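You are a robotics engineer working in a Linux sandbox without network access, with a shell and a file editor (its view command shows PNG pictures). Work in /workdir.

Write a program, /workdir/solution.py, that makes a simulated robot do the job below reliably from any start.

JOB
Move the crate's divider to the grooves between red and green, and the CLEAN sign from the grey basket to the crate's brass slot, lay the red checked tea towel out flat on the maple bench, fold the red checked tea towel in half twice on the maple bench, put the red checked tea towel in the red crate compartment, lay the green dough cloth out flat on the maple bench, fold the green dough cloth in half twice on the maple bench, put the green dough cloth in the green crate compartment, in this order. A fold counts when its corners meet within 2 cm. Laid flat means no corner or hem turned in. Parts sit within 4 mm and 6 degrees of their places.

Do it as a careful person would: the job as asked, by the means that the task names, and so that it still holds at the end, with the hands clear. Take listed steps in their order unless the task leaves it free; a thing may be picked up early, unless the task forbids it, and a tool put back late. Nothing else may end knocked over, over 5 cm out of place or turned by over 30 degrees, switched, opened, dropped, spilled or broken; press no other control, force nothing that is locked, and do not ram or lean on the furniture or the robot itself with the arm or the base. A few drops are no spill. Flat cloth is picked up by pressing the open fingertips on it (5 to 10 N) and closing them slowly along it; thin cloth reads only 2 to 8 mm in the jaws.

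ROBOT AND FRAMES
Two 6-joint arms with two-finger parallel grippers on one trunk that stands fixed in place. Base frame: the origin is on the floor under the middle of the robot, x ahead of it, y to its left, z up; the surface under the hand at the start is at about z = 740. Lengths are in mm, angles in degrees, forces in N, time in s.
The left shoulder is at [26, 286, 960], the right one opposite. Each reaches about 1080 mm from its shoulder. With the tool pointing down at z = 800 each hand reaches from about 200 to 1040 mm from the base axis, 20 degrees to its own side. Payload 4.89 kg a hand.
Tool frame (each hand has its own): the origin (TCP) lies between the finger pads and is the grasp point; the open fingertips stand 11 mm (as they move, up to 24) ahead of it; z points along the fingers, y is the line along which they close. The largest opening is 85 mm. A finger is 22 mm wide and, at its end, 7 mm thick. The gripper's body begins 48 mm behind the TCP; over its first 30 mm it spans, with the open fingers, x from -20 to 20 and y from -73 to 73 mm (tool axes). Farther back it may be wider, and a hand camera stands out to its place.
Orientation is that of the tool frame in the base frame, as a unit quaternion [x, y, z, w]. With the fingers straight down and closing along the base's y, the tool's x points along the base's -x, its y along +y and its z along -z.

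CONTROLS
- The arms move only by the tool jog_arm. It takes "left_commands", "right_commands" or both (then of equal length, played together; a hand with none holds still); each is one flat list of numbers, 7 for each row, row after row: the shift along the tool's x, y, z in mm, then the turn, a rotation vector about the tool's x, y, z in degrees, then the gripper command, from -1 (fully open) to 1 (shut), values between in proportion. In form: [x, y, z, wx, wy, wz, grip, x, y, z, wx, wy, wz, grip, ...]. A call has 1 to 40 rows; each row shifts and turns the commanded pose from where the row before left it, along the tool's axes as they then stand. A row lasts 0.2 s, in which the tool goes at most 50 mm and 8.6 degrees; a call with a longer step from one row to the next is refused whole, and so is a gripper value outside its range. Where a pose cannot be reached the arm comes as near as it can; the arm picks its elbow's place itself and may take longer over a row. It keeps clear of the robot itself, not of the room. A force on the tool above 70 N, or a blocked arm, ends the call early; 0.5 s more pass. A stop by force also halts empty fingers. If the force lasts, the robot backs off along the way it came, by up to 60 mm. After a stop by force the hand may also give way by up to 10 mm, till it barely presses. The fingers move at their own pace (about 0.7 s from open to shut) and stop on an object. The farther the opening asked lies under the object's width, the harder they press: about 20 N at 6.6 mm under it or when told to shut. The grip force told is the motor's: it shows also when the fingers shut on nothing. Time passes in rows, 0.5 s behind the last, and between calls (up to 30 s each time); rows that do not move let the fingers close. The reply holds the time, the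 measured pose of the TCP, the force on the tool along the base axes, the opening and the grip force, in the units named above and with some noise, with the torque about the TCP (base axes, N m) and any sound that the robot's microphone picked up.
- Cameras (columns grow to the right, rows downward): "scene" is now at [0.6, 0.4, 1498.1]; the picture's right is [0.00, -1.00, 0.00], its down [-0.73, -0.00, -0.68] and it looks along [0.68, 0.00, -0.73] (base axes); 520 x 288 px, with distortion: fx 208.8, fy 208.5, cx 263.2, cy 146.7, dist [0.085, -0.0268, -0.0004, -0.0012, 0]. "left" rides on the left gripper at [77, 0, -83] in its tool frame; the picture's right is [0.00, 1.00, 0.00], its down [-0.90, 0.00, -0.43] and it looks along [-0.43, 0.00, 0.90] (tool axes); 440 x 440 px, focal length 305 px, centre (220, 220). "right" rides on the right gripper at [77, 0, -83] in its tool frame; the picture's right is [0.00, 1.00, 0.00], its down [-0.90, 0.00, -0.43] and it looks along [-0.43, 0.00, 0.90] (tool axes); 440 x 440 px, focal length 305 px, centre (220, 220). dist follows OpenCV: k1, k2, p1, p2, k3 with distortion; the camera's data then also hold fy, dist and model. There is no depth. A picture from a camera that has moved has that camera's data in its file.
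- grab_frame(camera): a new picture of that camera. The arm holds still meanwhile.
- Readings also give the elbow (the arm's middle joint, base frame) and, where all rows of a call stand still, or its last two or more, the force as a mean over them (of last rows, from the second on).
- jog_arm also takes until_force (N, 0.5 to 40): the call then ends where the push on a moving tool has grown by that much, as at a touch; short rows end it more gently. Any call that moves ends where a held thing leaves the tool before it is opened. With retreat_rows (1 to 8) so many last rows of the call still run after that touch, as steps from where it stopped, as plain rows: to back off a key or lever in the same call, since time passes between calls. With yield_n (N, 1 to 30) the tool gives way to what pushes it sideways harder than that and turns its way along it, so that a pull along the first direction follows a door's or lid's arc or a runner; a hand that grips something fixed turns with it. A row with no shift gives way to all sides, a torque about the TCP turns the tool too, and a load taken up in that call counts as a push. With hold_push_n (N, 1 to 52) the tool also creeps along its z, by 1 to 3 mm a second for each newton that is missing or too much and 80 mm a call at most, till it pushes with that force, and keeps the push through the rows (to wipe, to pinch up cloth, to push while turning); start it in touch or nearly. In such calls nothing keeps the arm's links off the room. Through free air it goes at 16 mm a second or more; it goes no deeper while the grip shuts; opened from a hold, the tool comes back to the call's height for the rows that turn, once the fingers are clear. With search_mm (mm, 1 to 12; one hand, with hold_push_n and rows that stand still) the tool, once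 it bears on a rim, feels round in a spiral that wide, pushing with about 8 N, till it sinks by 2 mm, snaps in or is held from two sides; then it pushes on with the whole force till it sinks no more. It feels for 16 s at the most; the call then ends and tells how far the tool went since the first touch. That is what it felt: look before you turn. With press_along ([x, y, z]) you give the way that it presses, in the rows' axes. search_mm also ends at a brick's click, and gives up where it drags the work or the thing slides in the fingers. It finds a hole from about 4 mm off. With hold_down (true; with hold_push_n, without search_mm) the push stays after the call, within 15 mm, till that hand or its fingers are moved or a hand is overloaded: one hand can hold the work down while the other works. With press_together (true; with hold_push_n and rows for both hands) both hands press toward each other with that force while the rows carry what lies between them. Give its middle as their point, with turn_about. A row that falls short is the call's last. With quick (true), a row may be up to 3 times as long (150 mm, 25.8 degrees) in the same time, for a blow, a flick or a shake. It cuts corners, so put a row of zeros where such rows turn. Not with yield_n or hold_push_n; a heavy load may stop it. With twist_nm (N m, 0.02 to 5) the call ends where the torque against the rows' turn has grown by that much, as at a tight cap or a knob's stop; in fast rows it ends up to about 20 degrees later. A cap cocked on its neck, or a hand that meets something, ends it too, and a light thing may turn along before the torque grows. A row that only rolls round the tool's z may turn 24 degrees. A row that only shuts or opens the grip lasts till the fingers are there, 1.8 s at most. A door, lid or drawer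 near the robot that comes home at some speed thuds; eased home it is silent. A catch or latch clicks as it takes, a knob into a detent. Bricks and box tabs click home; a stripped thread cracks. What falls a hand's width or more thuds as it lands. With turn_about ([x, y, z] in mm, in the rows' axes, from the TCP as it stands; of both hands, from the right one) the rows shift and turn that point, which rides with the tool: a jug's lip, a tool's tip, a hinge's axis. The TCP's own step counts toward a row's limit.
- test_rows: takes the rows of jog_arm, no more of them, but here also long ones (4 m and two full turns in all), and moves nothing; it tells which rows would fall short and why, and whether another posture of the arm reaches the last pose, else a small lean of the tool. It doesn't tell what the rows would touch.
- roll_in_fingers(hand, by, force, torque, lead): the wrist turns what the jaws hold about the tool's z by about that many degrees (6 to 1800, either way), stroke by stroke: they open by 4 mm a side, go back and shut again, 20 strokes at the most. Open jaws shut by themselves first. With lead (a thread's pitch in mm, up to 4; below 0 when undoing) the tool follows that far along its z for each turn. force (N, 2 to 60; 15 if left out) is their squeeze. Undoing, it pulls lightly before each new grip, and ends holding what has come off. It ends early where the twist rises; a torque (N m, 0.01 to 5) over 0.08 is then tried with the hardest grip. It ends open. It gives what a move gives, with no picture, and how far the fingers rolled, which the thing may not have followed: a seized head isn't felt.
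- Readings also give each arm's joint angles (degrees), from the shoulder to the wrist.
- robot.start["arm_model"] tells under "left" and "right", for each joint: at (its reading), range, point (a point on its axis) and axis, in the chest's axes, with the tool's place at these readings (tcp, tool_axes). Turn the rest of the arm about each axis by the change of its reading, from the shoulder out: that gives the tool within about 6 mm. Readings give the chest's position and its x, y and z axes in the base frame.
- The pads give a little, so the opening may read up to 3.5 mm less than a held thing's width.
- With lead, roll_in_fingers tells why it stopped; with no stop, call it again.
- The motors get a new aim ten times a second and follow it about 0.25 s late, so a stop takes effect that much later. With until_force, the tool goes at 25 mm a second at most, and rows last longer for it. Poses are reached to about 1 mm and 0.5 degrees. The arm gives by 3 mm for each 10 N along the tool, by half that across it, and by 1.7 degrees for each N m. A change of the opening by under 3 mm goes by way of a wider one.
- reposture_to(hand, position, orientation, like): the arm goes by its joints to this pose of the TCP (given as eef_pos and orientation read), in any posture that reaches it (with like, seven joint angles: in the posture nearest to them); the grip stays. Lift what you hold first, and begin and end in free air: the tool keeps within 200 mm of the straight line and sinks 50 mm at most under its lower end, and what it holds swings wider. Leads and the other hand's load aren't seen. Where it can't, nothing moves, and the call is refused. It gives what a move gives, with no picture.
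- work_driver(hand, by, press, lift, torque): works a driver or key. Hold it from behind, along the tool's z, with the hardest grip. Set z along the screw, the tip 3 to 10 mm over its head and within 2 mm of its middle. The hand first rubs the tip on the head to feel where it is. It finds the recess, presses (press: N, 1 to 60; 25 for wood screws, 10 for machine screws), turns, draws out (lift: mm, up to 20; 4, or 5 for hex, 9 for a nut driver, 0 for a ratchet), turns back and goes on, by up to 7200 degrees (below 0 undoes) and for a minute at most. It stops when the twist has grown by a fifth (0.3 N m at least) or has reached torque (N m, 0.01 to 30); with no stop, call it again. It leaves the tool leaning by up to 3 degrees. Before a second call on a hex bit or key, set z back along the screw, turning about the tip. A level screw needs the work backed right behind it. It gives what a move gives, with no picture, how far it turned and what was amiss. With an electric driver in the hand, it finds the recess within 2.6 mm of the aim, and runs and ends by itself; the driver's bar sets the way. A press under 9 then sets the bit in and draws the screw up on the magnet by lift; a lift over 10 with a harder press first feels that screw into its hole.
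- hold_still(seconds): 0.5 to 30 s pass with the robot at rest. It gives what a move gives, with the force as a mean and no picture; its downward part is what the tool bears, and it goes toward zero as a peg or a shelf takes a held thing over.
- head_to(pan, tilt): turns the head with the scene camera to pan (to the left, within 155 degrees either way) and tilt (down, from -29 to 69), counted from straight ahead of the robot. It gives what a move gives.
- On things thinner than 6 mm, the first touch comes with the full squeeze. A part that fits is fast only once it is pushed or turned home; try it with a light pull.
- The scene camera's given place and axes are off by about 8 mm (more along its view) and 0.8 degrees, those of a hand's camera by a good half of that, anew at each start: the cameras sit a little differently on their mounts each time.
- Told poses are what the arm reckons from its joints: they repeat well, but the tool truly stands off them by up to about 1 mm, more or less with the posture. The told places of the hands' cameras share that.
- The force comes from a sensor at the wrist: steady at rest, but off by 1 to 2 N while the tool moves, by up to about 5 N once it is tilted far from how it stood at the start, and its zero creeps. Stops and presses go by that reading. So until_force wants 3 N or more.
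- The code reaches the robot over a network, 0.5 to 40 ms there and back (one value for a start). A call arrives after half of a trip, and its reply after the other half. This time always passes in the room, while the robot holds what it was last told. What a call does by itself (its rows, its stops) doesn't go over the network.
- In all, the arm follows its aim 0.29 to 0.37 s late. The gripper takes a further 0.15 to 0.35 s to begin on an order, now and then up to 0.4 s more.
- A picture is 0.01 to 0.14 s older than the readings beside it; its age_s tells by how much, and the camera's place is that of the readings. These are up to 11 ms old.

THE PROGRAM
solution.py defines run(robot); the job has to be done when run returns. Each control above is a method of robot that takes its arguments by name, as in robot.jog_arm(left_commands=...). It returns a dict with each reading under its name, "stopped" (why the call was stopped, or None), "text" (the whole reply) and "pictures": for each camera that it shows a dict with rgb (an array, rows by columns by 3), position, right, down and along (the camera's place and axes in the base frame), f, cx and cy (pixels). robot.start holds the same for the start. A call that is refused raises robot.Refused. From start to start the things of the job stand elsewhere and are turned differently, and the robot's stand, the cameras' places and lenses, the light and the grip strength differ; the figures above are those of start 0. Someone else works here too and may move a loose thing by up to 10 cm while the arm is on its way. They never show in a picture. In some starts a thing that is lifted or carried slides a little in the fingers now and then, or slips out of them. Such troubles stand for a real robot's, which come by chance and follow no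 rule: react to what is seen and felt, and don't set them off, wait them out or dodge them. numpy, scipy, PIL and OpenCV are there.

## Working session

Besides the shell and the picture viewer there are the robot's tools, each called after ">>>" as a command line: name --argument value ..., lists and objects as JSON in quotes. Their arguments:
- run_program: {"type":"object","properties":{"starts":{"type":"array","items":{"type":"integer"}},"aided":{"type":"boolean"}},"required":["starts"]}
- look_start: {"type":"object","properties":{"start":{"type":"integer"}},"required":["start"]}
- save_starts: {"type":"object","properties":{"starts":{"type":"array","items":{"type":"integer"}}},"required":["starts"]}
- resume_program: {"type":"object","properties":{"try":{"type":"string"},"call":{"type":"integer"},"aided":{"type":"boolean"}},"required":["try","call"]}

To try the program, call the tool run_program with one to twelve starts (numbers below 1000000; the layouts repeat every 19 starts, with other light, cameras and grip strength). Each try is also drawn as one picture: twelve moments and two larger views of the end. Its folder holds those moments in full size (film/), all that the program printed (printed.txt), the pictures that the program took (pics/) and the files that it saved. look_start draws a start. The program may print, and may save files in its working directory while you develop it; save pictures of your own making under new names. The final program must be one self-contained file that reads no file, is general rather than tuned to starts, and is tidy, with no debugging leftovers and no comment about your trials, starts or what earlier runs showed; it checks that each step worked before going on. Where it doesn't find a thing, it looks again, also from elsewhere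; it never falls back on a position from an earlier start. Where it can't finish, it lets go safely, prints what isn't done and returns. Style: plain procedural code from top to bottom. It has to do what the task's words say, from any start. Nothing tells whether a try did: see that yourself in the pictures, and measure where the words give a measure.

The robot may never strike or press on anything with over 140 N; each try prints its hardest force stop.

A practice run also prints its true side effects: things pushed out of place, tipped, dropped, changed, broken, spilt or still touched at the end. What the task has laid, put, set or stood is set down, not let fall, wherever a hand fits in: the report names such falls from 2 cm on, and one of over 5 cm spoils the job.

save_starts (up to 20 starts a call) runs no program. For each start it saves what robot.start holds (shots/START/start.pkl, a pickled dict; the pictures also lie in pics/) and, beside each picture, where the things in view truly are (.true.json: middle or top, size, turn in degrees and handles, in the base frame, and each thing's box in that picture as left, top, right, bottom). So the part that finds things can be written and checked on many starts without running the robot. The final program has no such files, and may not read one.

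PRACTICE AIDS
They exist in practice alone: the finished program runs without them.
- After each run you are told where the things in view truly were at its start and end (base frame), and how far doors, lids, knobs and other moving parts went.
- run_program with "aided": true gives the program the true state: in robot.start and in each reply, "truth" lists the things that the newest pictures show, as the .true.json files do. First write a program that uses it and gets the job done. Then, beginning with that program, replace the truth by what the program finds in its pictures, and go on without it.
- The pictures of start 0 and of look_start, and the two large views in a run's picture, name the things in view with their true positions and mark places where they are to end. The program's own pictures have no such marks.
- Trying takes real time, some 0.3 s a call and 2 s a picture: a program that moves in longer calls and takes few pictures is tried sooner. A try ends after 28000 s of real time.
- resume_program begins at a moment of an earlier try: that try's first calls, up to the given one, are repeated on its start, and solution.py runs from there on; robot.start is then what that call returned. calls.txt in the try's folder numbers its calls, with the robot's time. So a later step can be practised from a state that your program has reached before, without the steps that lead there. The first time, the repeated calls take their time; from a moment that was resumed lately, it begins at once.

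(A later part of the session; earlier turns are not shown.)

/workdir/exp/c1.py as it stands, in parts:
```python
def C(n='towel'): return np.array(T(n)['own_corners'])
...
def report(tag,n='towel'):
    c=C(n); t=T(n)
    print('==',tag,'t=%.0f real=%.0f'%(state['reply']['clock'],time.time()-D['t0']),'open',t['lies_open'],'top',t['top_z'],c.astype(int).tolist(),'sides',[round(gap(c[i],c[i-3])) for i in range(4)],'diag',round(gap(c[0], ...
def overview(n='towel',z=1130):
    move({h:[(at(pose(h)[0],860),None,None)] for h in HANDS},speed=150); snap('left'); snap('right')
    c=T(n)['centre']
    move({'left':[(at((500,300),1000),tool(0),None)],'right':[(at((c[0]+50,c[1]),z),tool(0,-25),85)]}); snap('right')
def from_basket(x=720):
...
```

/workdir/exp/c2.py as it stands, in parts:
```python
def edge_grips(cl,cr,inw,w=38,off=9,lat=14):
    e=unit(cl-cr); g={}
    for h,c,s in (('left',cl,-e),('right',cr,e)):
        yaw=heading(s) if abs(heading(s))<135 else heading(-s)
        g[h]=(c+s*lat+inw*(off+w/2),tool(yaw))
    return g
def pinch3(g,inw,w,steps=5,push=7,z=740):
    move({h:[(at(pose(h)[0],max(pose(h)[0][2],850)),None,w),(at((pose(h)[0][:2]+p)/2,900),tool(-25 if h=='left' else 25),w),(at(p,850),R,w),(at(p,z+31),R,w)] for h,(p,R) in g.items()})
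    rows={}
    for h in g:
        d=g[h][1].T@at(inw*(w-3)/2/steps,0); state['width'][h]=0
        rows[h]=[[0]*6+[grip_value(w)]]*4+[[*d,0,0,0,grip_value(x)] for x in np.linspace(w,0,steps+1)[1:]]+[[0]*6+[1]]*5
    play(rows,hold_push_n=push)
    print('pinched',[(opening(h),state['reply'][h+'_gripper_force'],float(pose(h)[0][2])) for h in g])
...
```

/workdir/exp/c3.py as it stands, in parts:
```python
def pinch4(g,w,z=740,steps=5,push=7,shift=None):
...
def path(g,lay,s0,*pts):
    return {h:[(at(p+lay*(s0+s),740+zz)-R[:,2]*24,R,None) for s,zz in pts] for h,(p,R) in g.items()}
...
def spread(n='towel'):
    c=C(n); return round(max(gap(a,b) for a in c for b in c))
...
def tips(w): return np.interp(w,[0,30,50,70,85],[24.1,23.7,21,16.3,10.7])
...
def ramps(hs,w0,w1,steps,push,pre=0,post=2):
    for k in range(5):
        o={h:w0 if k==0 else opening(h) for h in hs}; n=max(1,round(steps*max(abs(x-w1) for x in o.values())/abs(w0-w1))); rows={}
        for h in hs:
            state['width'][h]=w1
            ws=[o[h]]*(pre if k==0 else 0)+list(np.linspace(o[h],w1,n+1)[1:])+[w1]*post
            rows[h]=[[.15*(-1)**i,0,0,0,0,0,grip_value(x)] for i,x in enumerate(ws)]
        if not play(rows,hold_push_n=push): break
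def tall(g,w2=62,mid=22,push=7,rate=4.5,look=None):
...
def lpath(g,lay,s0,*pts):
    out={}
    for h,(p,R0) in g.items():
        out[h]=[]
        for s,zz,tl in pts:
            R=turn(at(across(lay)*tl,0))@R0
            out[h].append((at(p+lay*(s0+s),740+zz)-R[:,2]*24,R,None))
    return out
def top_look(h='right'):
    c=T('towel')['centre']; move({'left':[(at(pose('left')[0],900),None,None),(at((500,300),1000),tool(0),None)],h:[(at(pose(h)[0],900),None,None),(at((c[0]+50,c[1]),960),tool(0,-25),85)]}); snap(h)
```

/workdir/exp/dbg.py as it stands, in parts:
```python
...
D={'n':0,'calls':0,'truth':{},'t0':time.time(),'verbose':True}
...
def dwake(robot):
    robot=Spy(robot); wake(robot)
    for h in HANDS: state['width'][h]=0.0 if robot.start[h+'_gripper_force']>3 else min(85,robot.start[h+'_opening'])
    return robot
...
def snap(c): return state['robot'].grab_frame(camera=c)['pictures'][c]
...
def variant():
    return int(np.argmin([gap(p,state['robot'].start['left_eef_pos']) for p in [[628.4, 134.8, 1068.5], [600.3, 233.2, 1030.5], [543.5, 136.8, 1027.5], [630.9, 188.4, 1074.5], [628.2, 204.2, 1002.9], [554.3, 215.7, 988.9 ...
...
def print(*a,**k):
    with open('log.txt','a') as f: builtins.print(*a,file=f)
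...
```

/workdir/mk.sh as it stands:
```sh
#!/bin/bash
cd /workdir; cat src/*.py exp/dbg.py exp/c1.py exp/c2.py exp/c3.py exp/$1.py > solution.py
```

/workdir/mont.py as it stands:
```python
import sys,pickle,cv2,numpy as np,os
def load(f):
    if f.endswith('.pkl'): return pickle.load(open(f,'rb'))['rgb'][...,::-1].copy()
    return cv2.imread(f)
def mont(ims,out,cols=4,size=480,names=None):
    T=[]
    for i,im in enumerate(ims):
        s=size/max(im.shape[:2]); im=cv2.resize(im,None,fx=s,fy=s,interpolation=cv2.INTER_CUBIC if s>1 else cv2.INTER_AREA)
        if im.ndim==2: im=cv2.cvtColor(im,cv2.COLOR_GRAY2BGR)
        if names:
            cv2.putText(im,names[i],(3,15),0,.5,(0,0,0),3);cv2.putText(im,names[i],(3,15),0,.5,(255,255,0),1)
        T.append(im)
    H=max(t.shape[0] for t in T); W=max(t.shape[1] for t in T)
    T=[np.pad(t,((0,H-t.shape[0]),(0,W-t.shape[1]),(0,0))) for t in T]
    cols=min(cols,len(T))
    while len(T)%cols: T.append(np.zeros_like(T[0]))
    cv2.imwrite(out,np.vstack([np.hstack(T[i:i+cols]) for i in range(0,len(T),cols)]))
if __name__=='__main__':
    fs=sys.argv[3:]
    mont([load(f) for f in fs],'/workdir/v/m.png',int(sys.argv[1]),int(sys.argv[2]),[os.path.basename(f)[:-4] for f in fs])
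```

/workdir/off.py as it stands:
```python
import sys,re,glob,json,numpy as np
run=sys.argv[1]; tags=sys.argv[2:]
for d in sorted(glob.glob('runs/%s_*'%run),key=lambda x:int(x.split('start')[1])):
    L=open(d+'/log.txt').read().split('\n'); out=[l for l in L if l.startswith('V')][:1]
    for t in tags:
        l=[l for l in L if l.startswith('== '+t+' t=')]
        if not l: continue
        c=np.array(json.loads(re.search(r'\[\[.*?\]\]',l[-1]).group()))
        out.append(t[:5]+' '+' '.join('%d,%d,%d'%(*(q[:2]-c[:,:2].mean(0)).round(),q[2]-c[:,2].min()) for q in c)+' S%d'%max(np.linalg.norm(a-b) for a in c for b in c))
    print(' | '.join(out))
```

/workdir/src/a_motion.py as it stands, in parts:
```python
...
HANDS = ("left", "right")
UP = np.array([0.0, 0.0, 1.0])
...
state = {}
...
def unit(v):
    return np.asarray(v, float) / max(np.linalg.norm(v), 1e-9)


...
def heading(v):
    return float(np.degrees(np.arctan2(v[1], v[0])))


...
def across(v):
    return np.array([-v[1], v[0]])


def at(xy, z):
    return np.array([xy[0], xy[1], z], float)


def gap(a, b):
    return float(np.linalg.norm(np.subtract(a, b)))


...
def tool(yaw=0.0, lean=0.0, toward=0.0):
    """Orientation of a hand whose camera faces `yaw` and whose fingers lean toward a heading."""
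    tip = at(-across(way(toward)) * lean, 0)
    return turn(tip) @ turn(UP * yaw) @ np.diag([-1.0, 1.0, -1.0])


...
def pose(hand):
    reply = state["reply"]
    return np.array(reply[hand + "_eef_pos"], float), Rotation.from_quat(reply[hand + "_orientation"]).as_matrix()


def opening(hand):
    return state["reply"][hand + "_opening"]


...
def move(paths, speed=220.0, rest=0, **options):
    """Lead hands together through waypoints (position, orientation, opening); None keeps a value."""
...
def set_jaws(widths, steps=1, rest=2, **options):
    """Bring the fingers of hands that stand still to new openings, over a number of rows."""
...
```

View /workdir/v/m.png

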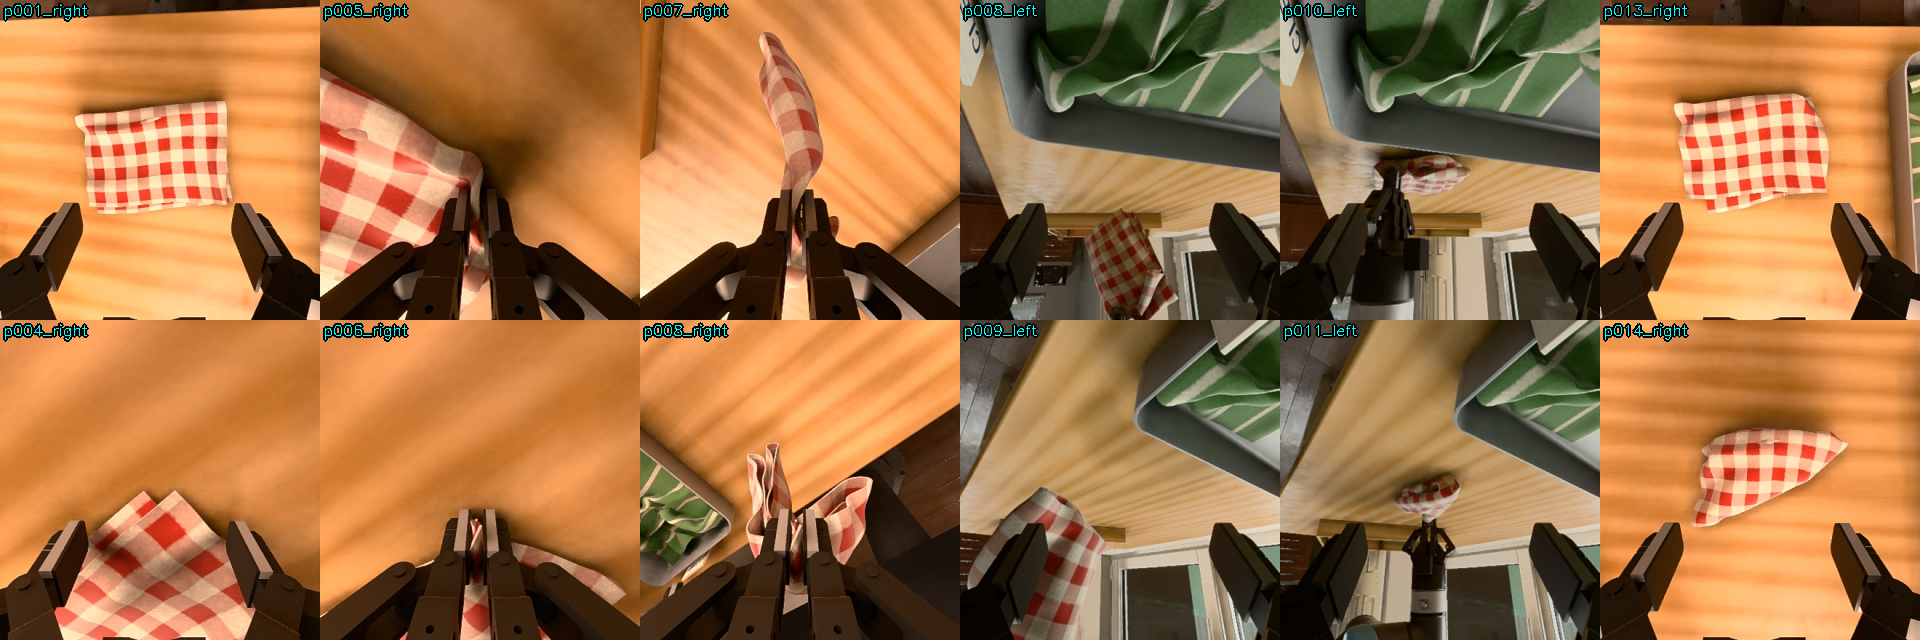

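```bash
cd /workdir
cat >> exp/c3.py <<'E'
def flat0():
    from_basket(730)
    c=C()[:,:2]; inw=across(unit(c[0]-c[3])); g=edge_grips(c[0],c[3],inw); pinch3(g,inw,38)
    d=gap(g['left'][0],g['right'][0])/2
    def both(*pts): return {h:[(at((x,-55+s*d),z),tool(-90*s),None) for x,z in pts] for h,s in (('left',1),('right',-1))}
    move(both((560,950),(470,1070)),speed=180)
    move(both((480,1020),(720,810),(755,795),(750,772)),speed=150)
    set_jaws({h:60 for h in HANDS},rest=0); overview(z=1080); report('flat')
def fold1(H):
    c=C()[:,:2]; a=(c[1]+c[2])/2; b=(c[0]+c[3])/2; e=unit(b-a); lay=across(e); L=209
    g={'left':(a+e*14,tool(heading(e))),'right':(b-e*14,tool(heading(e)))}; pinch4(g,38)
    move(path(g,lay,-.9*L,(L*.9,L*.6),(L*.5,L+10),(0,L+5)),speed=150,rest=2)
    move(path(g,lay,-.9*L,(25,L-30),(70,L-80),(80,L-45),(L+30-H,H+10),(L+100-H,H),(L+100-H+(H-12)*.6,12)),speed=130)
    set_jaws({h:45 for h in g},rest=1); overview(z=1030); report('fold1')
def fold2(bias,t0,H,push=7,w2=62,ins=20):
    c=C()[:,:2]; a=c.mean(0); e=across(unit(c[0]+c[3]-c[1]-c[2])); lay=across(e); a=a-lay*bias; b=a+e*203; L=105
    g={'left':(b-e*16,tool(heading(-e))),'right':(a+e*ins,tool(heading(e)))}
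    move({h:[(at((pose(h)[0][:2]+q)/2,930),tool(0),85),(at(q,880),R,None)] for h,(q,R) in g.items()})
    tall(g,w2,push=push); snap('right'); report('pinched'); print('## asym',round(2*((C()[:,:2].mean(0)-pose('right')[0][:2])@-lay),1))
    move(lpath(g,lay,-L,(L,L*.5,0),(L*.5,L+20,t0/2),(0,L+20,t0)),speed=130,rest=2); print('##',opening('left'),opening('right'))
    move(lpath(g,lay,-L,(25,L-25,t0),(55,L-55,(t0+45)/2),(L+10,H+4,45),(L+60,H,45),(L+60+(H-18)*.4,18,45)),speed=110)
    move({h:[(pose(h)[0]+UP*8,None,30),(pose(h)[0]+UP*9,None,30),(pose(h)[0]+UP*10,None,30),(pose(h)[0]+UP*10-pose(h)[1][:,2]*30+at(lay*45,0),None,30),(at(pose(h)[0][:2]+lay*65,860),g[h][1],30)] for h in g},speed=100)
    top_look(); report('fold2'); print('## FOLD2',spread())
    return e,lay
E
cat > exp/e17.py <<'E'
def run(robot):
    robot=dwake(robot); D['verbose']=False; v=variant()
    H1=(40,70)[v%2]; H2=(20,45)[v//2%2]; push=(4,7,12)[v//4]; tw,off=((85,-6),(68,-6),(85,18))[v%3]; lat=(70,58)[v//3%2]
    print('V',v,'H',H1,H2,'push',push,'T',tw,off,lat)
    flat0(); fold1(H1); e,lay=fold2(3,25,H2,push)
    c=C()[:,:2]; h='right'; p=c.mean(0)+lay*lat+e*(203-tw/2-off); R=tool(heading(-lay)); g={h:(p,R)}; L=210-tw-off
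    move({h:[(at(p,830),R,tw),(at(p,762+tips(tw)),R,tw)]}); snap(h)
    ramps(g,tw,0,int(tw/4),7,pre=6,post=4); snap(h); report('tpinched'); print('##',opening(h),state['reply'][h+'_gripper_force'],spread())
    move(path(g,e,-L,(L,L*.4),(L*.5,L+10),(0,L+30)),speed=120,rest=2); snap(h); report('thang'); print('##',opening(h),spread())
    move(path(g,e,-L,(25,L-20),(60,L-60),(L+5,45),(L+15,30),(L+5,12)),speed=110); snap(h); report('theld')
    move({h:[(pose(h)[0]+at(e*k*3,1),None,k*12) for k in range(1,6)]},rest=2)
    top_look(); report('tdone'); print('## MOVED',spread())
E
./mk.sh e17
```

```text
(no output)
```

>>> run_program --starts '[0,19,38,57,76,95,114,133,152,171,190,209]' --aided true

```text
start 0: the program ran to its end; ended at 145 s after 59 calls; force stops 0; side effects: none; picture: runs/025_start0/film.png
truly, at the start (base frame, mm): linen crate middle [734.0, -473.0, 765.0], turned 109.0 degrees; crate divider middle [576.0, -529.0, 779.0], turned 109.0 degrees; clean sign middle [436.0, 289.0, 781.0], turned -86.0 degrees; red checked tea towel middle [717.0, 308.0, 759.0], its own corners [[808.0, 422.0, 746.0], [613.0, 412.0, 768.0], [653.0, 195.0, 747.0], [811.0, 207.0, 749.0]], 32% lying open; maple bench top [810.0, -10.0, 740.0], turned 90.0 degrees; red crate compartment top [641.0, -506.0, 746.0], turned 109.0 degrees; green dough cloth middle [545.0, 298.0, 758.0], its own corners [[617.0, 385.0, 767.0], [445.0, 386.0, 753.0], [459.0, 193.0, 745.0], [645.0, 208.0, 745.0]], 45% lying open; green crate compartment top [827.0, -440.0, 746.0], turned 109.0 degrees; grey wash basket middle [629.0, 302.0, 767.0], turned -86.0 degrees
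truly, at the end (base frame, mm): linen crate middle [734.0, -473.0, 765.0], turned 109.0 degrees; crate divider middle [576.0, -529.0, 779.0], turned 109.0 degrees; clean sign middle [436.0, 289.0, 781.0], turned -86.0 degrees; red checked tea towel middle [611.0, -9.0, 748.0], its own corners [[679.0, -104.0, 744.0], [673.0, -102.0, 741.0], [659.0, -98.0, 741.0], [659.0, -115.0, 741.0]], 25% lying open; maple bench top [810.0, -10.0, 740.0], turned 90.0 degrees; green dough cloth middle [547.0, 297.0, 758.0], its own corners [[640.0, 389.0, 745.0], [445.0, 386.0, 753.0], [460.0, 193.0, 745.0], [656.0, 210.0, 745.0]], 49% lying open; grey wash basket middle [629.0, 302.0, 767.0], turned -86.0 degrees

start 19: the program ran to its end; ended at 140 s after 58 calls; force stops 0; side effects: none; picture: runs/025_start19/film.png
truly, at the start (base frame, mm): linen crate middle [734.0, -473.0, 765.0], turned 109.0 degrees; crate divider middle [576.0, -529.0, 779.0], turned 109.0 degrees; clean sign middle [436.0, 289.0, 781.0], turned -86.0 degrees; red checked tea towel middle [717.0, 308.0, 759.0], its own corners [[808.0, 422.0, 746.0], [613.0, 412.0, 768.0], [653.0, 195.0, 747.0], [811.0, 207.0, 749.0]], 32% lying open; maple bench top [810.0, -10.0, 740.0], turned 90.0 degrees; red crate compartment top [641.0, -506.0, 746.0], turned 109.0 degrees; green dough cloth middle [545.0, 298.0, 758.0], its own corners [[617.0, 385.0, 767.0], [445.0, 386.0, 753.0], [459.0, 193.0, 745.0], [645.0, 208.0, 745.0]], 45% lying open; green crate compartment top [827.0, -440.0, 746.0], turned 109.0 degrees; grey wash basket middle [629.0, 302.0, 767.0], turned -86.0 degrees
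truly, at the end (base frame, mm): linen crate middle [734.0, -473.0, 765.0], turned 109.0 degrees; crate divider middle [576.0, -529.0, 779.0], turned 109.0 degrees; clean sign middle [436.0, 289.0, 781.0], turned -86.0 degrees; red checked tea towel middle [619.0, -21.0, 748.0], its own corners [[708.0, -99.0, 742.0], [704.0, -105.0, 741.0], [672.0, -134.0, 741.0], [678.0, -115.0, 748.0]], 27% lying open; maple bench top [810.0, -10.0, 740.0], turned 90.0 degrees; green dough cloth middle [548.0, 296.0, 757.0], its own corners [[641.0, 389.0, 745.0], [445.0, 386.0, 753.0], [459.0, 192.0, 745.0], [660.0, 210.0, 745.0]], 50% lying open; grey wash basket middle [629.0, 302.0, 767.0], turned -86.0 degrees

start 38: the program ran to its end; ended at 143 s after 58 calls; force stops 0; side effects: none; picture: runs/025_start38/film.png
truly, at the start (base frame, mm): linen crate middle [734.0, -473.0, 765.0], turned 109.0 degrees; crate divider middle [576.0, -529.0, 779.0], turned 109.0 degrees; clean sign middle [436.0, 289.0, 781.0], turned -86.0 degrees; red checked tea towel middle [717.0, 308.0, 759.0], its own corners [[808.0, 422.0, 746.0], [613.0, 412.0, 768.0], [653.0, 195.0, 747.0], [811.0, 207.0, 749.0]], 32% lying open; maple bench top [810.0, -10.0, 740.0], turned 90.0 degrees; red crate compartment top [641.0, -506.0, 746.0], turned 109.0 degrees; green dough cloth middle [545.0, 298.0, 758.0], its own corners [[617.0, 385.0, 767.0], [445.0, 386.0, 753.0], [459.0, 193.0, 745.0], [645.0, 208.0, 745.0]], 45% lying open; grey wash basket middle [629.0, 302.0, 767.0], turned -86.0 degrees
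truly, at the end (base frame, mm): linen crate middle [734.0, -473.0, 765.0], turned 109.0 degrees; clean sign middle [436.0, 289.0, 781.0], turned -86.0 degrees; red checked tea towel middle [598.0, -32.0, 752.0], its own corners [[675.0, -108.0, 747.0], [657.0, -95.0, 741.0], [642.0, -118.0, 741.0], [670.0, -109.0, 754.0]], 21% lying open; maple bench top [810.0, -10.0, 740.0], turned 90.0 degrees; green dough cloth middle [547.0, 297.0, 758.0], its own corners [[638.0, 390.0, 745.0], [445.0, 386.0, 753.0], [459.0, 193.0, 745.0], [656.0, 210.0, 745.0]], 49% lying open; grey wash basket middle [629.0, 302.0, 767.0], turned -86.0 degrees

start 57: the program ran to its end; ended at 152 s after 60 calls; force stops 0; side effects: none; picture: runs/025_start57/film.png
truly, at the start (base frame, mm): linen crate middle [734.0, -473.0, 765.0], turned 109.0 degrees; crate divider middle [576.0, -529.0, 779.0], turned 109.0 degrees; clean sign middle [436.0, 289.0, 781.0], turned -86.0 degrees; red checked tea towel middle [717.0, 308.0, 759.0], its own corners [[808.0, 422.0, 746.0], [613.0, 412.0, 768.0], [653.0, 195.0, 747.0], [811.0, 207.0, 749.0]], 32% lying open; maple bench top [810.0, -10.0, 740.0], turned 90.0 degrees; red crate compartment top [641.0, -506.0, 746.0], turned 109.0 degrees; green dough cloth middle [545.0, 298.0, 758.0], its own corners [[617.0, 385.0, 767.0], [445.0, 386.0, 753.0], [459.0, 193.0, 745.0], [645.0, 208.0, 745.0]], 45% lying open; green crate compartment top [827.0, -440.0, 746.0], turned 109.0 degrees; grey wash basket middle [629.0, 302.0, 767.0], turned -86.0 degrees
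truly, at the end (base frame, mm): linen crate middle [734.0, -473.0, 765.0], turned 109.0 degrees; crate divider middle [576.0, -529.0, 779.0], turned 109.0 degrees; clean sign middle [436.0, 289.0, 781.0], turned -86.0 degrees; red checked tea towel middle [611.0, -23.0, 747.0], its own corners [[707.0, -100.0, 741.0], [686.0, -112.0, 741.0], [676.0, -111.0, 741.0], [683.0, -114.0, 743.0]], 27% lying open; maple bench top [810.0, -10.0, 740.0], turned 90.0 degrees; green dough cloth middle [548.0, 297.0, 758.0], its own corners [[638.0, 391.0, 745.0], [445.0, 386.0, 753.0], [460.0, 193.0, 745.0], [655.0, 208.0, 745.0]], 49% lying open; grey wash basket middle [629.0, 302.0, 767.0], turned -86.0 degrees

start 76: the program ran to its end; ended at 142 s after 61 calls; force stops 0; side effects: none; picture: runs/025_start76/film.png
truly, at the start (base frame, mm): linen crate middle [734.0, -473.0, 765.0], turned 109.0 degrees; crate divider middle [576.0, -529.0, 779.0], turned 109.0 degrees; clean sign middle [436.0, 289.0, 781.0], turned -86.0 degrees; red checked tea towel middle [717.0, 308.0, 759.0], its own corners [[808.0, 422.0, 746.0], [613.0, 412.0, 768.0], [653.0, 195.0, 747.0], [811.0, 207.0, 749.0]], 32% lying open; maple bench top [810.0, -10.0, 740.0], turned 90.0 degrees; red crate compartment top [641.0, -506.0, 746.0], turned 109.0 degrees; green dough cloth middle [545.0, 298.0, 758.0], its own corners [[617.0, 385.0, 767.0], [445.0, 386.0, 753.0], [459.0, 193.0, 745.0], [645.0, 208.0, 745.0]], 45% lying open; green crate compartment top [827.0, -440.0, 746.0], turned 109.0 degrees; grey wash basket middle [629.0, 302.0, 767.0], turned -86.0 degrees
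truly, at the end (base frame, mm): linen crate middle [734.0, -473.0, 765.0], turned 109.0 degrees; clean sign middle [436.0, 289.0, 781.0], turned -86.0 degrees; red checked tea towel middle [617.0, -32.0, 748.0], its own corners [[705.0, -115.0, 741.0], [699.0, -111.0, 741.0], [688.0, -130.0, 741.0], [681.0, -124.0, 746.0]], 27% lying open; maple bench top [810.0, -10.0, 740.0], turned 90.0 degrees; green dough cloth middle [547.0, 297.0, 758.0], its own corners [[638.0, 390.0, 745.0], [445.0, 386.0, 753.0], [460.0, 193.0, 745.0], [656.0, 210.0, 745.0]], 49% lying open; grey wash basket middle [629.0, 302.0, 767.0], turned -86.0 degrees

start 95: the program ran to its end; ended at 132 s after 58 calls; force stops 0; side effects: none; picture: runs/025_start95/film.png
truly, at the start (base frame, mm): linen crate middle [734.0, -473.0, 765.0], turned 109.0 degrees; crate divider middle [576.0, -529.0, 779.0], turned 109.0 degrees; clean sign middle [436.0, 290.0, 781.0], turned -86.0 degrees; red checked tea towel middle [717.0, 308.0, 759.0], its own corners [[808.0, 423.0, 746.0], [613.0, 412.0, 768.0], [653.0, 195.0, 747.0], [811.0, 207.0, 749.0]], 32% lying open; maple bench top [810.0, -10.0, 740.0], turned 90.0 degrees; red crate compartment top [641.0, -506.0, 746.0], turned 109.0 degrees; green dough cloth middle [545.0, 298.0, 758.0], its own corners [[617.0, 385.0, 767.0], [445.0, 386.0, 753.0], [459.0, 193.0, 745.0], [645.0, 208.0, 745.0]], 45% lying open; green crate compartment top [828.0, -440.0, 746.0], turned 109.0 degrees; grey wash basket middle [629.0, 302.0, 767.0], turned -86.0 degrees
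truly, at the end (base frame, mm): linen crate middle [734.0, -473.0, 765.0], turned 109.0 degrees; clean sign middle [436.0, 290.0, 781.0], turned -86.0 degrees; red checked tea towel middle [614.0, -26.0, 753.0], its own corners [[704.0, -95.0, 743.0], [701.0, -90.0, 741.0], [679.0, -89.0, 741.0], [687.0, -98.0, 748.0]], 20% lying open; maple bench top [810.0, -10.0, 740.0], turned 90.0 degrees; green dough cloth middle [547.0, 298.0, 758.0], its own corners [[635.0, 391.0, 745.0], [445.0, 386.0, 753.0], [459.0, 193.0, 745.0], [657.0, 211.0, 745.0]], 49% lying open; grey wash basket middle [629.0, 302.0, 767.0], turned -86.0 degrees

start 114: the program ran to its end; ended at 146 s after 60 calls; force stops 0; side effects: none; picture: runs/025_start114/film.png
truly, at the start (base frame, mm): linen crate middle [734.0, -473.0, 765.0], turned 109.0 degrees; crate divider middle [576.0, -529.0, 779.0], turned 109.0 degrees; clean sign middle [436.0, 290.0, 781.0], turned -86.0 degrees; red checked tea towel middle [717.0, 308.0, 759.0], its own corners [[808.0, 423.0, 746.0], [613.0, 412.0, 768.0], [653.0, 195.0, 747.0], [811.0, 207.0, 749.0]], 32% lying open; maple bench top [810.0, -10.0, 740.0], turned 90.0 degrees; red crate compartment top [641.0, -506.0, 746.0], turned 109.0 degrees; green dough cloth middle [545.0, 298.0, 758.0], its own corners [[617.0, 385.0, 767.0], [445.0, 386.0, 753.0], [459.0, 193.0, 745.0], [645.0, 208.0, 745.0]], 45% lying open; green crate compartment top [828.0, -440.0, 746.0], turned 109.0 degrees; grey wash basket middle [629.0, 302.0, 767.0], turned -86.0 degrees
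truly, at the end (base frame, mm): linen crate middle [734.0, -473.0, 765.0], turned 109.0 degrees; clean sign middle [436.0, 290.0, 781.0], turned -86.0 degrees; red checked tea towel middle [593.0, 1.0, 749.0], its own corners [[678.0, -81.0, 743.0], [653.0, -73.0, 741.0], [633.0, -74.0, 741.0], [659.0, -99.0, 751.0]], 26% lying open; maple bench top [810.0, -10.0, 740.0], turned 90.0 degrees; green dough cloth middle [548.0, 298.0, 758.0], its own corners [[641.0, 391.0, 745.0], [445.0, 386.0, 753.0], [459.0, 193.0, 745.0], [656.0, 210.0, 745.0]], 49% lying open; grey wash basket middle [629.0, 302.0, 767.0], turned -86.0 degrees

start 133: the program ran to its end; ended at 138 s after 58 calls; force stops 0; side effects: none; picture: runs/025_start133/film.png
truly, at the start (base frame, mm): linen crate middle [734.0, -473.0, 765.0], turned 109.0 degrees; crate divider middle [576.0, -529.0, 779.0], turned 109.0 degrees; clean sign middle [436.0, 289.0, 781.0], turned -86.0 degrees; red checked tea towel middle [717.0, 308.0, 759.0], its own corners [[808.0, 422.0, 746.0], [613.0, 412.0, 768.0], [653.0, 195.0, 747.0], [811.0, 207.0, 749.0]], 32% lying open; maple bench top [810.0, -10.0, 740.0], turned 90.0 degrees; red crate compartment top [641.0, -506.0, 746.0], turned 109.0 degrees; green dough cloth middle [545.0, 298.0, 758.0], its own corners [[617.0, 385.0, 767.0], [445.0, 386.0, 753.0], [459.0, 193.0, 745.0], [645.0, 208.0, 745.0]], 45% lying open; green crate compartment top [827.0, -440.0, 746.0], turned 109.0 degrees; grey wash basket middle [629.0, 302.0, 767.0], turned -86.0 degrees
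truly, at the end (base frame, mm): linen crate middle [734.0, -473.0, 765.0], turned 109.0 degrees; clean sign middle [436.0, 289.0, 781.0], turned -86.0 degrees; red checked tea towel middle [599.0, -23.0, 748.0], its own corners [[689.0, -106.0, 741.0], [675.0, -105.0, 741.0], [648.0, -97.0, 741.0], [656.0, -120.0, 741.0]], 27% lying open; maple bench top [810.0, -10.0, 740.0], turned 90.0 degrees; green dough cloth middle [547.0, 297.0, 758.0], its own corners [[639.0, 390.0, 745.0], [445.0, 386.0, 753.0], [460.0, 193.0, 745.0], [656.0, 211.0, 745.0]], 49% lying open; grey wash basket middle [629.0, 302.0, 767.0], turned -86.0 degrees

start 152: the program ran to its end; ended at 132 s after 58 calls; force stops 0; side effects: none; picture: runs/025_start152/film.png
truly, at the start (base frame, mm): linen crate middle [734.0, -473.0, 765.0], turned 109.0 degrees; crate divider middle [576.0, -529.0, 779.0], turned 109.0 degrees; clean sign middle [436.0, 289.0, 781.0], turned -86.0 degrees; red checked tea towel middle [717.0, 308.0, 759.0], its own corners [[808.0, 422.0, 746.0], [613.0, 412.0, 768.0], [653.0, 195.0, 747.0], [811.0, 207.0, 749.0]], 32% lying open; maple bench top [810.0, -10.0, 740.0], turned 90.0 degrees; red crate compartment top [641.0, -506.0, 746.0], turned 109.0 degrees; green dough cloth middle [545.0, 298.0, 758.0], its own corners [[617.0, 385.0, 767.0], [445.0, 386.0, 753.0], [459.0, 193.0, 745.0], [645.0, 208.0, 745.0]], 45% lying open; green crate compartment top [827.0, -440.0, 746.0], turned 109.0 degrees; grey wash basket middle [629.0, 302.0, 767.0], turned -86.0 degrees
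truly, at the end (base frame, mm): linen crate middle [734.0, -473.0, 765.0], turned 109.0 degrees; crate divider middle [576.0, -529.0, 779.0], turned 109.0 degrees; clean sign middle [436.0, 289.0, 781.0], turned -86.0 degrees; red checked tea towel middle [614.0, -16.0, 751.0], its own corners [[698.0, -94.0, 741.0], [691.0, -88.0, 741.0], [671.0, -100.0, 741.0], [682.0, -102.0, 745.0]], 23% lying open; maple bench top [810.0, -10.0, 740.0], turned 90.0 degrees; green dough cloth middle [548.0, 298.0, 758.0], its own corners [[642.0, 391.0, 745.0], [445.0, 386.0, 753.0], [460.0, 193.0, 745.0], [657.0, 210.0, 745.0]], 50% lying open; grey wash basket middle [629.0, 302.0, 767.0], turned -86.0 degrees

start 171: the program ran to its end; ended at 155 s after 58 calls; force stops 0; side effects: none; picture: runs/025_start171/film.png
truly, at the start (base frame, mm): linen crate middle [734.0, -473.0, 765.0], turned 109.0 degrees; crate divider middle [576.0, -529.0, 779.0], turned 109.0 degrees; clean sign middle [436.0, 290.0, 781.0], turned -86.0 degrees; red checked tea towel middle [717.0, 308.0, 759.0], its own corners [[808.0, 423.0, 746.0], [613.0, 412.0, 768.0], [653.0, 195.0, 747.0], [811.0, 207.0, 749.0]], 32% lying open; maple bench top [810.0, -10.0, 740.0], turned 90.0 degrees; red crate compartment top [641.0, -506.0, 746.0], turned 109.0 degrees; green dough cloth middle [545.0, 298.0, 758.0], its own corners [[617.0, 385.0, 767.0], [445.0, 386.0, 753.0], [459.0, 193.0, 745.0], [645.0, 208.0, 745.0]], 45% lying open; green crate compartment top [828.0, -440.0, 746.0], turned 109.0 degrees; grey wash basket middle [629.0, 302.0, 767.0], turned -86.0 degrees
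truly, at the end (base frame, mm): linen crate middle [734.0, -473.0, 765.0], turned 109.0 degrees; clean sign middle [436.0, 290.0, 781.0], turned -86.0 degrees; red checked tea towel middle [613.0, -17.0, 747.0], its own corners [[698.0, -105.0, 743.0], [691.0, -103.0, 741.0], [683.0, -111.0, 741.0], [676.0, -121.0, 746.0]], 26% lying open; maple bench top [810.0, -10.0, 740.0], turned 90.0 degrees; green dough cloth middle [547.0, 298.0, 758.0], its own corners [[637.0, 392.0, 745.0], [445.0, 386.0, 753.0], [459.0, 193.0, 745.0], [656.0, 209.0, 745.0]], 49% lying open; grey wash basket middle [629.0, 302.0, 767.0], turned -86.0 degrees

start 190: the program ran to its end; ended at 133 s after 59 calls; force stops 0; side effects: none; picture: runs/025_start190/film.png
truly, at the start (base frame, mm): linen crate middle [734.0, -473.0, 765.0], turned 109.0 degrees; crate divider middle [576.0, -529.0, 779.0], turned 109.0 degrees; clean sign middle [436.0, 290.0, 781.0], turned -86.0 degrees; red checked tea towel middle [717.0, 308.0, 759.0], its own corners [[808.0, 423.0, 746.0], [613.0, 412.0, 768.0], [653.0, 195.0, 747.0], [811.0, 207.0, 749.0]], 32% lying open; maple bench top [810.0, -10.0, 740.0], turned 90.0 degrees; red crate compartment top [641.0, -506.0, 746.0], turned 109.0 degrees; green dough cloth middle [545.0, 298.0, 758.0], its own corners [[617.0, 385.0, 767.0], [445.0, 386.0, 753.0], [459.0, 193.0, 745.0], [645.0, 208.0, 745.0]], 45% lying open; green crate compartment top [828.0, -440.0, 746.0], turned 109.0 degrees; grey wash basket middle [629.0, 302.0, 767.0], turned -86.0 degrees
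truly, at the end (base frame, mm): linen crate middle [734.0, -473.0, 765.0], turned 109.0 degrees; clean sign middle [436.0, 290.0, 781.0], turned -86.0 degrees; red checked tea towel middle [607.0, -16.0, 750.0], its own corners [[696.0, -96.0, 741.0], [680.0, -96.0, 741.0], [649.0, -120.0, 741.0], [677.0, -106.0, 744.0]], 26% lying open; maple bench top [810.0, -10.0, 740.0], turned 90.0 degrees; green dough cloth middle [548.0, 297.0, 757.0], its own corners [[642.0, 390.0, 745.0], [445.0, 386.0, 753.0], [459.0, 192.0, 745.0], [660.0, 209.0, 745.0]], 50% lying open; grey wash basket middle [629.0, 302.0, 767.0], turned -86.0 degrees

start 209: the program ran to its end; ended at 152 s after 62 calls; force stops 0; side effects: none; picture: runs/025_start209/film.png
truly, at the start (base frame, mm): linen crate middle [734.0, -473.0, 765.0], turned 109.0 degrees; crate divider middle [576.0, -529.0, 779.0], turned 109.0 degrees; clean sign middle [436.0, 289.0, 781.0], turned -86.0 degrees; red checked tea towel middle [717.0, 308.0, 759.0], its own corners [[808.0, 422.0, 746.0], [613.0, 412.0, 768.0], [653.0, 195.0, 747.0], [811.0, 207.0, 749.0]], 32% lying open; maple bench top [810.0, -10.0, 740.0], turned 90.0 degrees; red crate compartment top [641.0, -506.0, 746.0], turned 109.0 degrees; green dough cloth middle [545.0, 298.0, 758.0], its own corners [[617.0, 385.0, 767.0], [445.0, 386.0, 753.0], [459.0, 193.0, 745.0], [645.0, 208.0, 745.0]], 45% lying open; green crate compartment top [827.0, -440.0, 746.0], turned 109.0 degrees; grey wash basket middle [629.0, 302.0, 767.0], turned -86.0 degrees
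truly, at the end (base frame, mm): linen crate middle [734.0, -473.0, 765.0], turned 109.0 degrees; crate divider middle [576.0, -529.0, 779.0], turned 109.0 degrees; clean sign middle [436.0, 289.0, 781.0], turned -86.0 degrees; red checked tea towel middle [626.0, -125.0, 755.0], its own corners [[555.0, -70.0, 741.0], [520.0, -77.0, 741.0], [573.0, -140.0, 741.0], [687.0, -106.0, 745.0]], 25% lying open; maple bench top [810.0, -10.0, 740.0], turned 90.0 degrees; green dough cloth middle [549.0, 291.0, 758.0], its own corners [[673.0, 307.0, 745.0], [445.0, 386.0, 754.0], [460.0, 193.0, 745.0], [656.0, 196.0, 745.0]], 51% lying open; grey wash basket middle [629.0, 302.0, 767.0], turned -86.0 degrees
```

```bash
cd /workdir; for s in 0 19 38 57 76 95 114 133 152 171 190 209; do d=runs/025_start$s; grep -h '^V\|##\|force on\|blocked' $d/log.txt | grep -v tall| cut -c1-100| tr '\n' ' '; echo; done; python3 off.py 025 fold1 fold2 tdone | sed 's/H.*T [0-9 -]*//'; python3 mont.py 6 320 $(for s in 0 19 38 57 76 95 114 133 152 171 190 209; do ls runs/025_start$s/p*.pkl | tail -3 | sed -n '1p;3p'; done)
```

```text
V 0 H 40 20 push 4 T 85 -6 70 ## asym -5.6 ## 6.8 4.0 ## FOLD2 20 ## 7.2 11.9 20 ## 6.0 40 ## MOVED 23 
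V 1 H 70 20 push 4 T 68 -6 70 ## asym -5.5 ## 3.2 4.5 ## FOLD2 29 ## 7.2 25.0 33 ## 6.5 49 ## MOVED 50 
V 2 H 40 45 push 4 T 85 18 70 ## asym -9.6 ## 6.4 4.4 ## FOLD2 21 ## 10.8 20.0 22 ## 10.4 53 ## MOVED 35 
V 3 H 70 45 push 4 T 85 -6 58 ## asym -7.4 ## 3.5 5.7 ## FOLD2 23 ## 6.8 13.4 20 ## 6.8 43 ## MOVED 33 
V 4 H 40 20 push 7 T 68 -6 58 ## asym 2.4 ## 4.1 4.4 ## FOLD2 21 ## 3.7 21.9 22 ## 3.7 23 ## MOVED 26 
V 5 H 70 20 push 7 T 85 18 58 ## asym -3.9 ## 7.3 4.9 ## FOLD2 20 ## 5.9 23.7 21 ## 5.7 41 ## MOVED 26 
V 6 H 40 45 push 7 T 85 -6 70 ## asym -4.7 ## 4.9 5.9 ## FOLD2 30 ## 8.4 21.9 31 ## 6.6 75 ## MOVED 46 
V 7 H 70 45 push 7 T 68 -6 70 ## asym -10.9 ## 3.5 4.1 ## FOLD2 23 ## 7.6 25.8 24 ## 5.9 76 ## MOVED 42 
V 8 H 40 20 push 12 T 85 18 70 ## asym -4.1 ## 3.6 4.7 ## FOLD2 25 ## 8.6 19.9 25 ## 8.3 40 ## MOVED 28 
V 9 H 70 20 push 12 T 85 -6 58 ## asym -3.2 ## 4.0 7.6 ## FOLD2 29 ## 6.7 38.7 23 ## 6.7 35 ## MOVED 27 
V 10 H 40 45 push 12 T 68 -6 58 ## asym 0.3 ## 8.4 5.2 ## FOLD2 28 ## 4.4 32.4 33 ## 4.4 66 ## MOVED 53 
V 11 H 70 45 push 12 T 85 18 58   #33 jog 14r 1s t=69 l [573.2, -72.9, 829.2] F[-1.1, -0.2, 0.9] o0.0 g23.4 r [671.1, -128.8, 816.4] ## asym -29.7 ## 0.0 4.1 ## FOLD2 170 ## 0.0 24.0 170 ## 0.0 170 ## MOVED 170 
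V 0 | fold1 152,7,0 -146,3,0 -151,-9,5 144,0,3 S303 | fold2 6,7,1 5,9,0 -6,-8,0 -6,-7,5 S20 | tdone 12,1,3 6,3,0 -8,7,0 -8,-10,0 S23
V 1 | fold1 152,7,0 -146,3,1 -150,-10,9 144,-1,2 S301 | fold2 8,10,1 6,4,0 -8,-14,0 -5,-2,8 S28 | tdone 18,14,1 14,8,0 -18,-21,0 -12,-2,7 S50
V 2 | fold1 152,10,0 -146,-2,2 -150,-10,7 145,3,3 S302 | fold2 4,8,2 9,7,0 -6,-8,0 -6,-6,6 S21 | tdone 14,0,6 -4,12,0 -19,-10,0 9,-2,13 S35
V 3 | fold1 152,9,0 -145,0,2 -151,-11,6 144,1,3 S303 | fold2 6,7,1 6,9,0 -4,-8,0 -8,-9,4 S22 | tdone 19,9,0 -2,-3,0 -12,-2,0 -5,-5,2 S32
V 4 | fold1 152,10,0 -146,2,2 -150,-12,8 144,2,2 S302 | fold2 6,8,1 6,8,0 -6,-10,0 -6,-6,5 S21 | tdone 12,5,0 6,9,0 -5,-10,0 -12,-4,5 S26
V 5 | fold1 154,11,0 -144,-5,2 -152,-12,5 142,5,3 S305 | fold2 5,4,1 6,9,0 -4,-8,0 -8,-4,5 S19 | tdone 11,-2,2 8,3,0 -14,4,0 -6,-5,7 S25
V 6 | fold1 151,7,0 -146,1,1 -150,-7,4 144,-1,2 S301 | fold2 10,10,0 8,8,0 -12,-11,0 -4,-8,7 S30 | tdone 22,1,2 -3,9,0 -23,8,0 3,-17,10 S45
V 7 | fold1 150,8,0 -147,2,1 -149,-10,4 145,0,2 S299 | fold2 3,8,3 9,8,0 -4,-8,0 -7,-8,6 S22 | tdone 22,1,0 8,2,0 -19,10,0 -11,-13,0 S41
V 8 | fold1 151,5,0 -146,2,2 -149,-7,6 145,0,3 S300 | fold2 8,8,2 8,8,0 -10,-8,0 -5,-8,7 S24 | tdone 12,2,0 6,8,0 -14,-4,0 -4,-6,4 S27
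V 9 | fold1 152,8,0 -148,2,2 -149,-9,7 146,0,3 S301 | fold2 5,4,2 8,11,0 -2,-4,0 -10,-11,6 S29 | tdone 11,5,2 4,7,0 -4,-1,0 -11,-11,5 S27
V 10 | fold1 153,8,0 -145,2,0 -151,-10,9 144,-1,4 S304 | fold2 10,8,0 6,6,0 -11,-10,0 -5,-4,7 S27 | tdone 20,8,0 4,8,0 -26,-16,0 2,-2,3 S52
V 11 | fold1 -16,14,1 -17,64,0 -90,-64,0 124,-12,1 S220 | fold2 -29,28,0 -64,21,0 -11,-42,0 103,-8,4 S169 | tdone -29,28,0 -64,21,0 -11,-42,0 103,-8,4 S169
```

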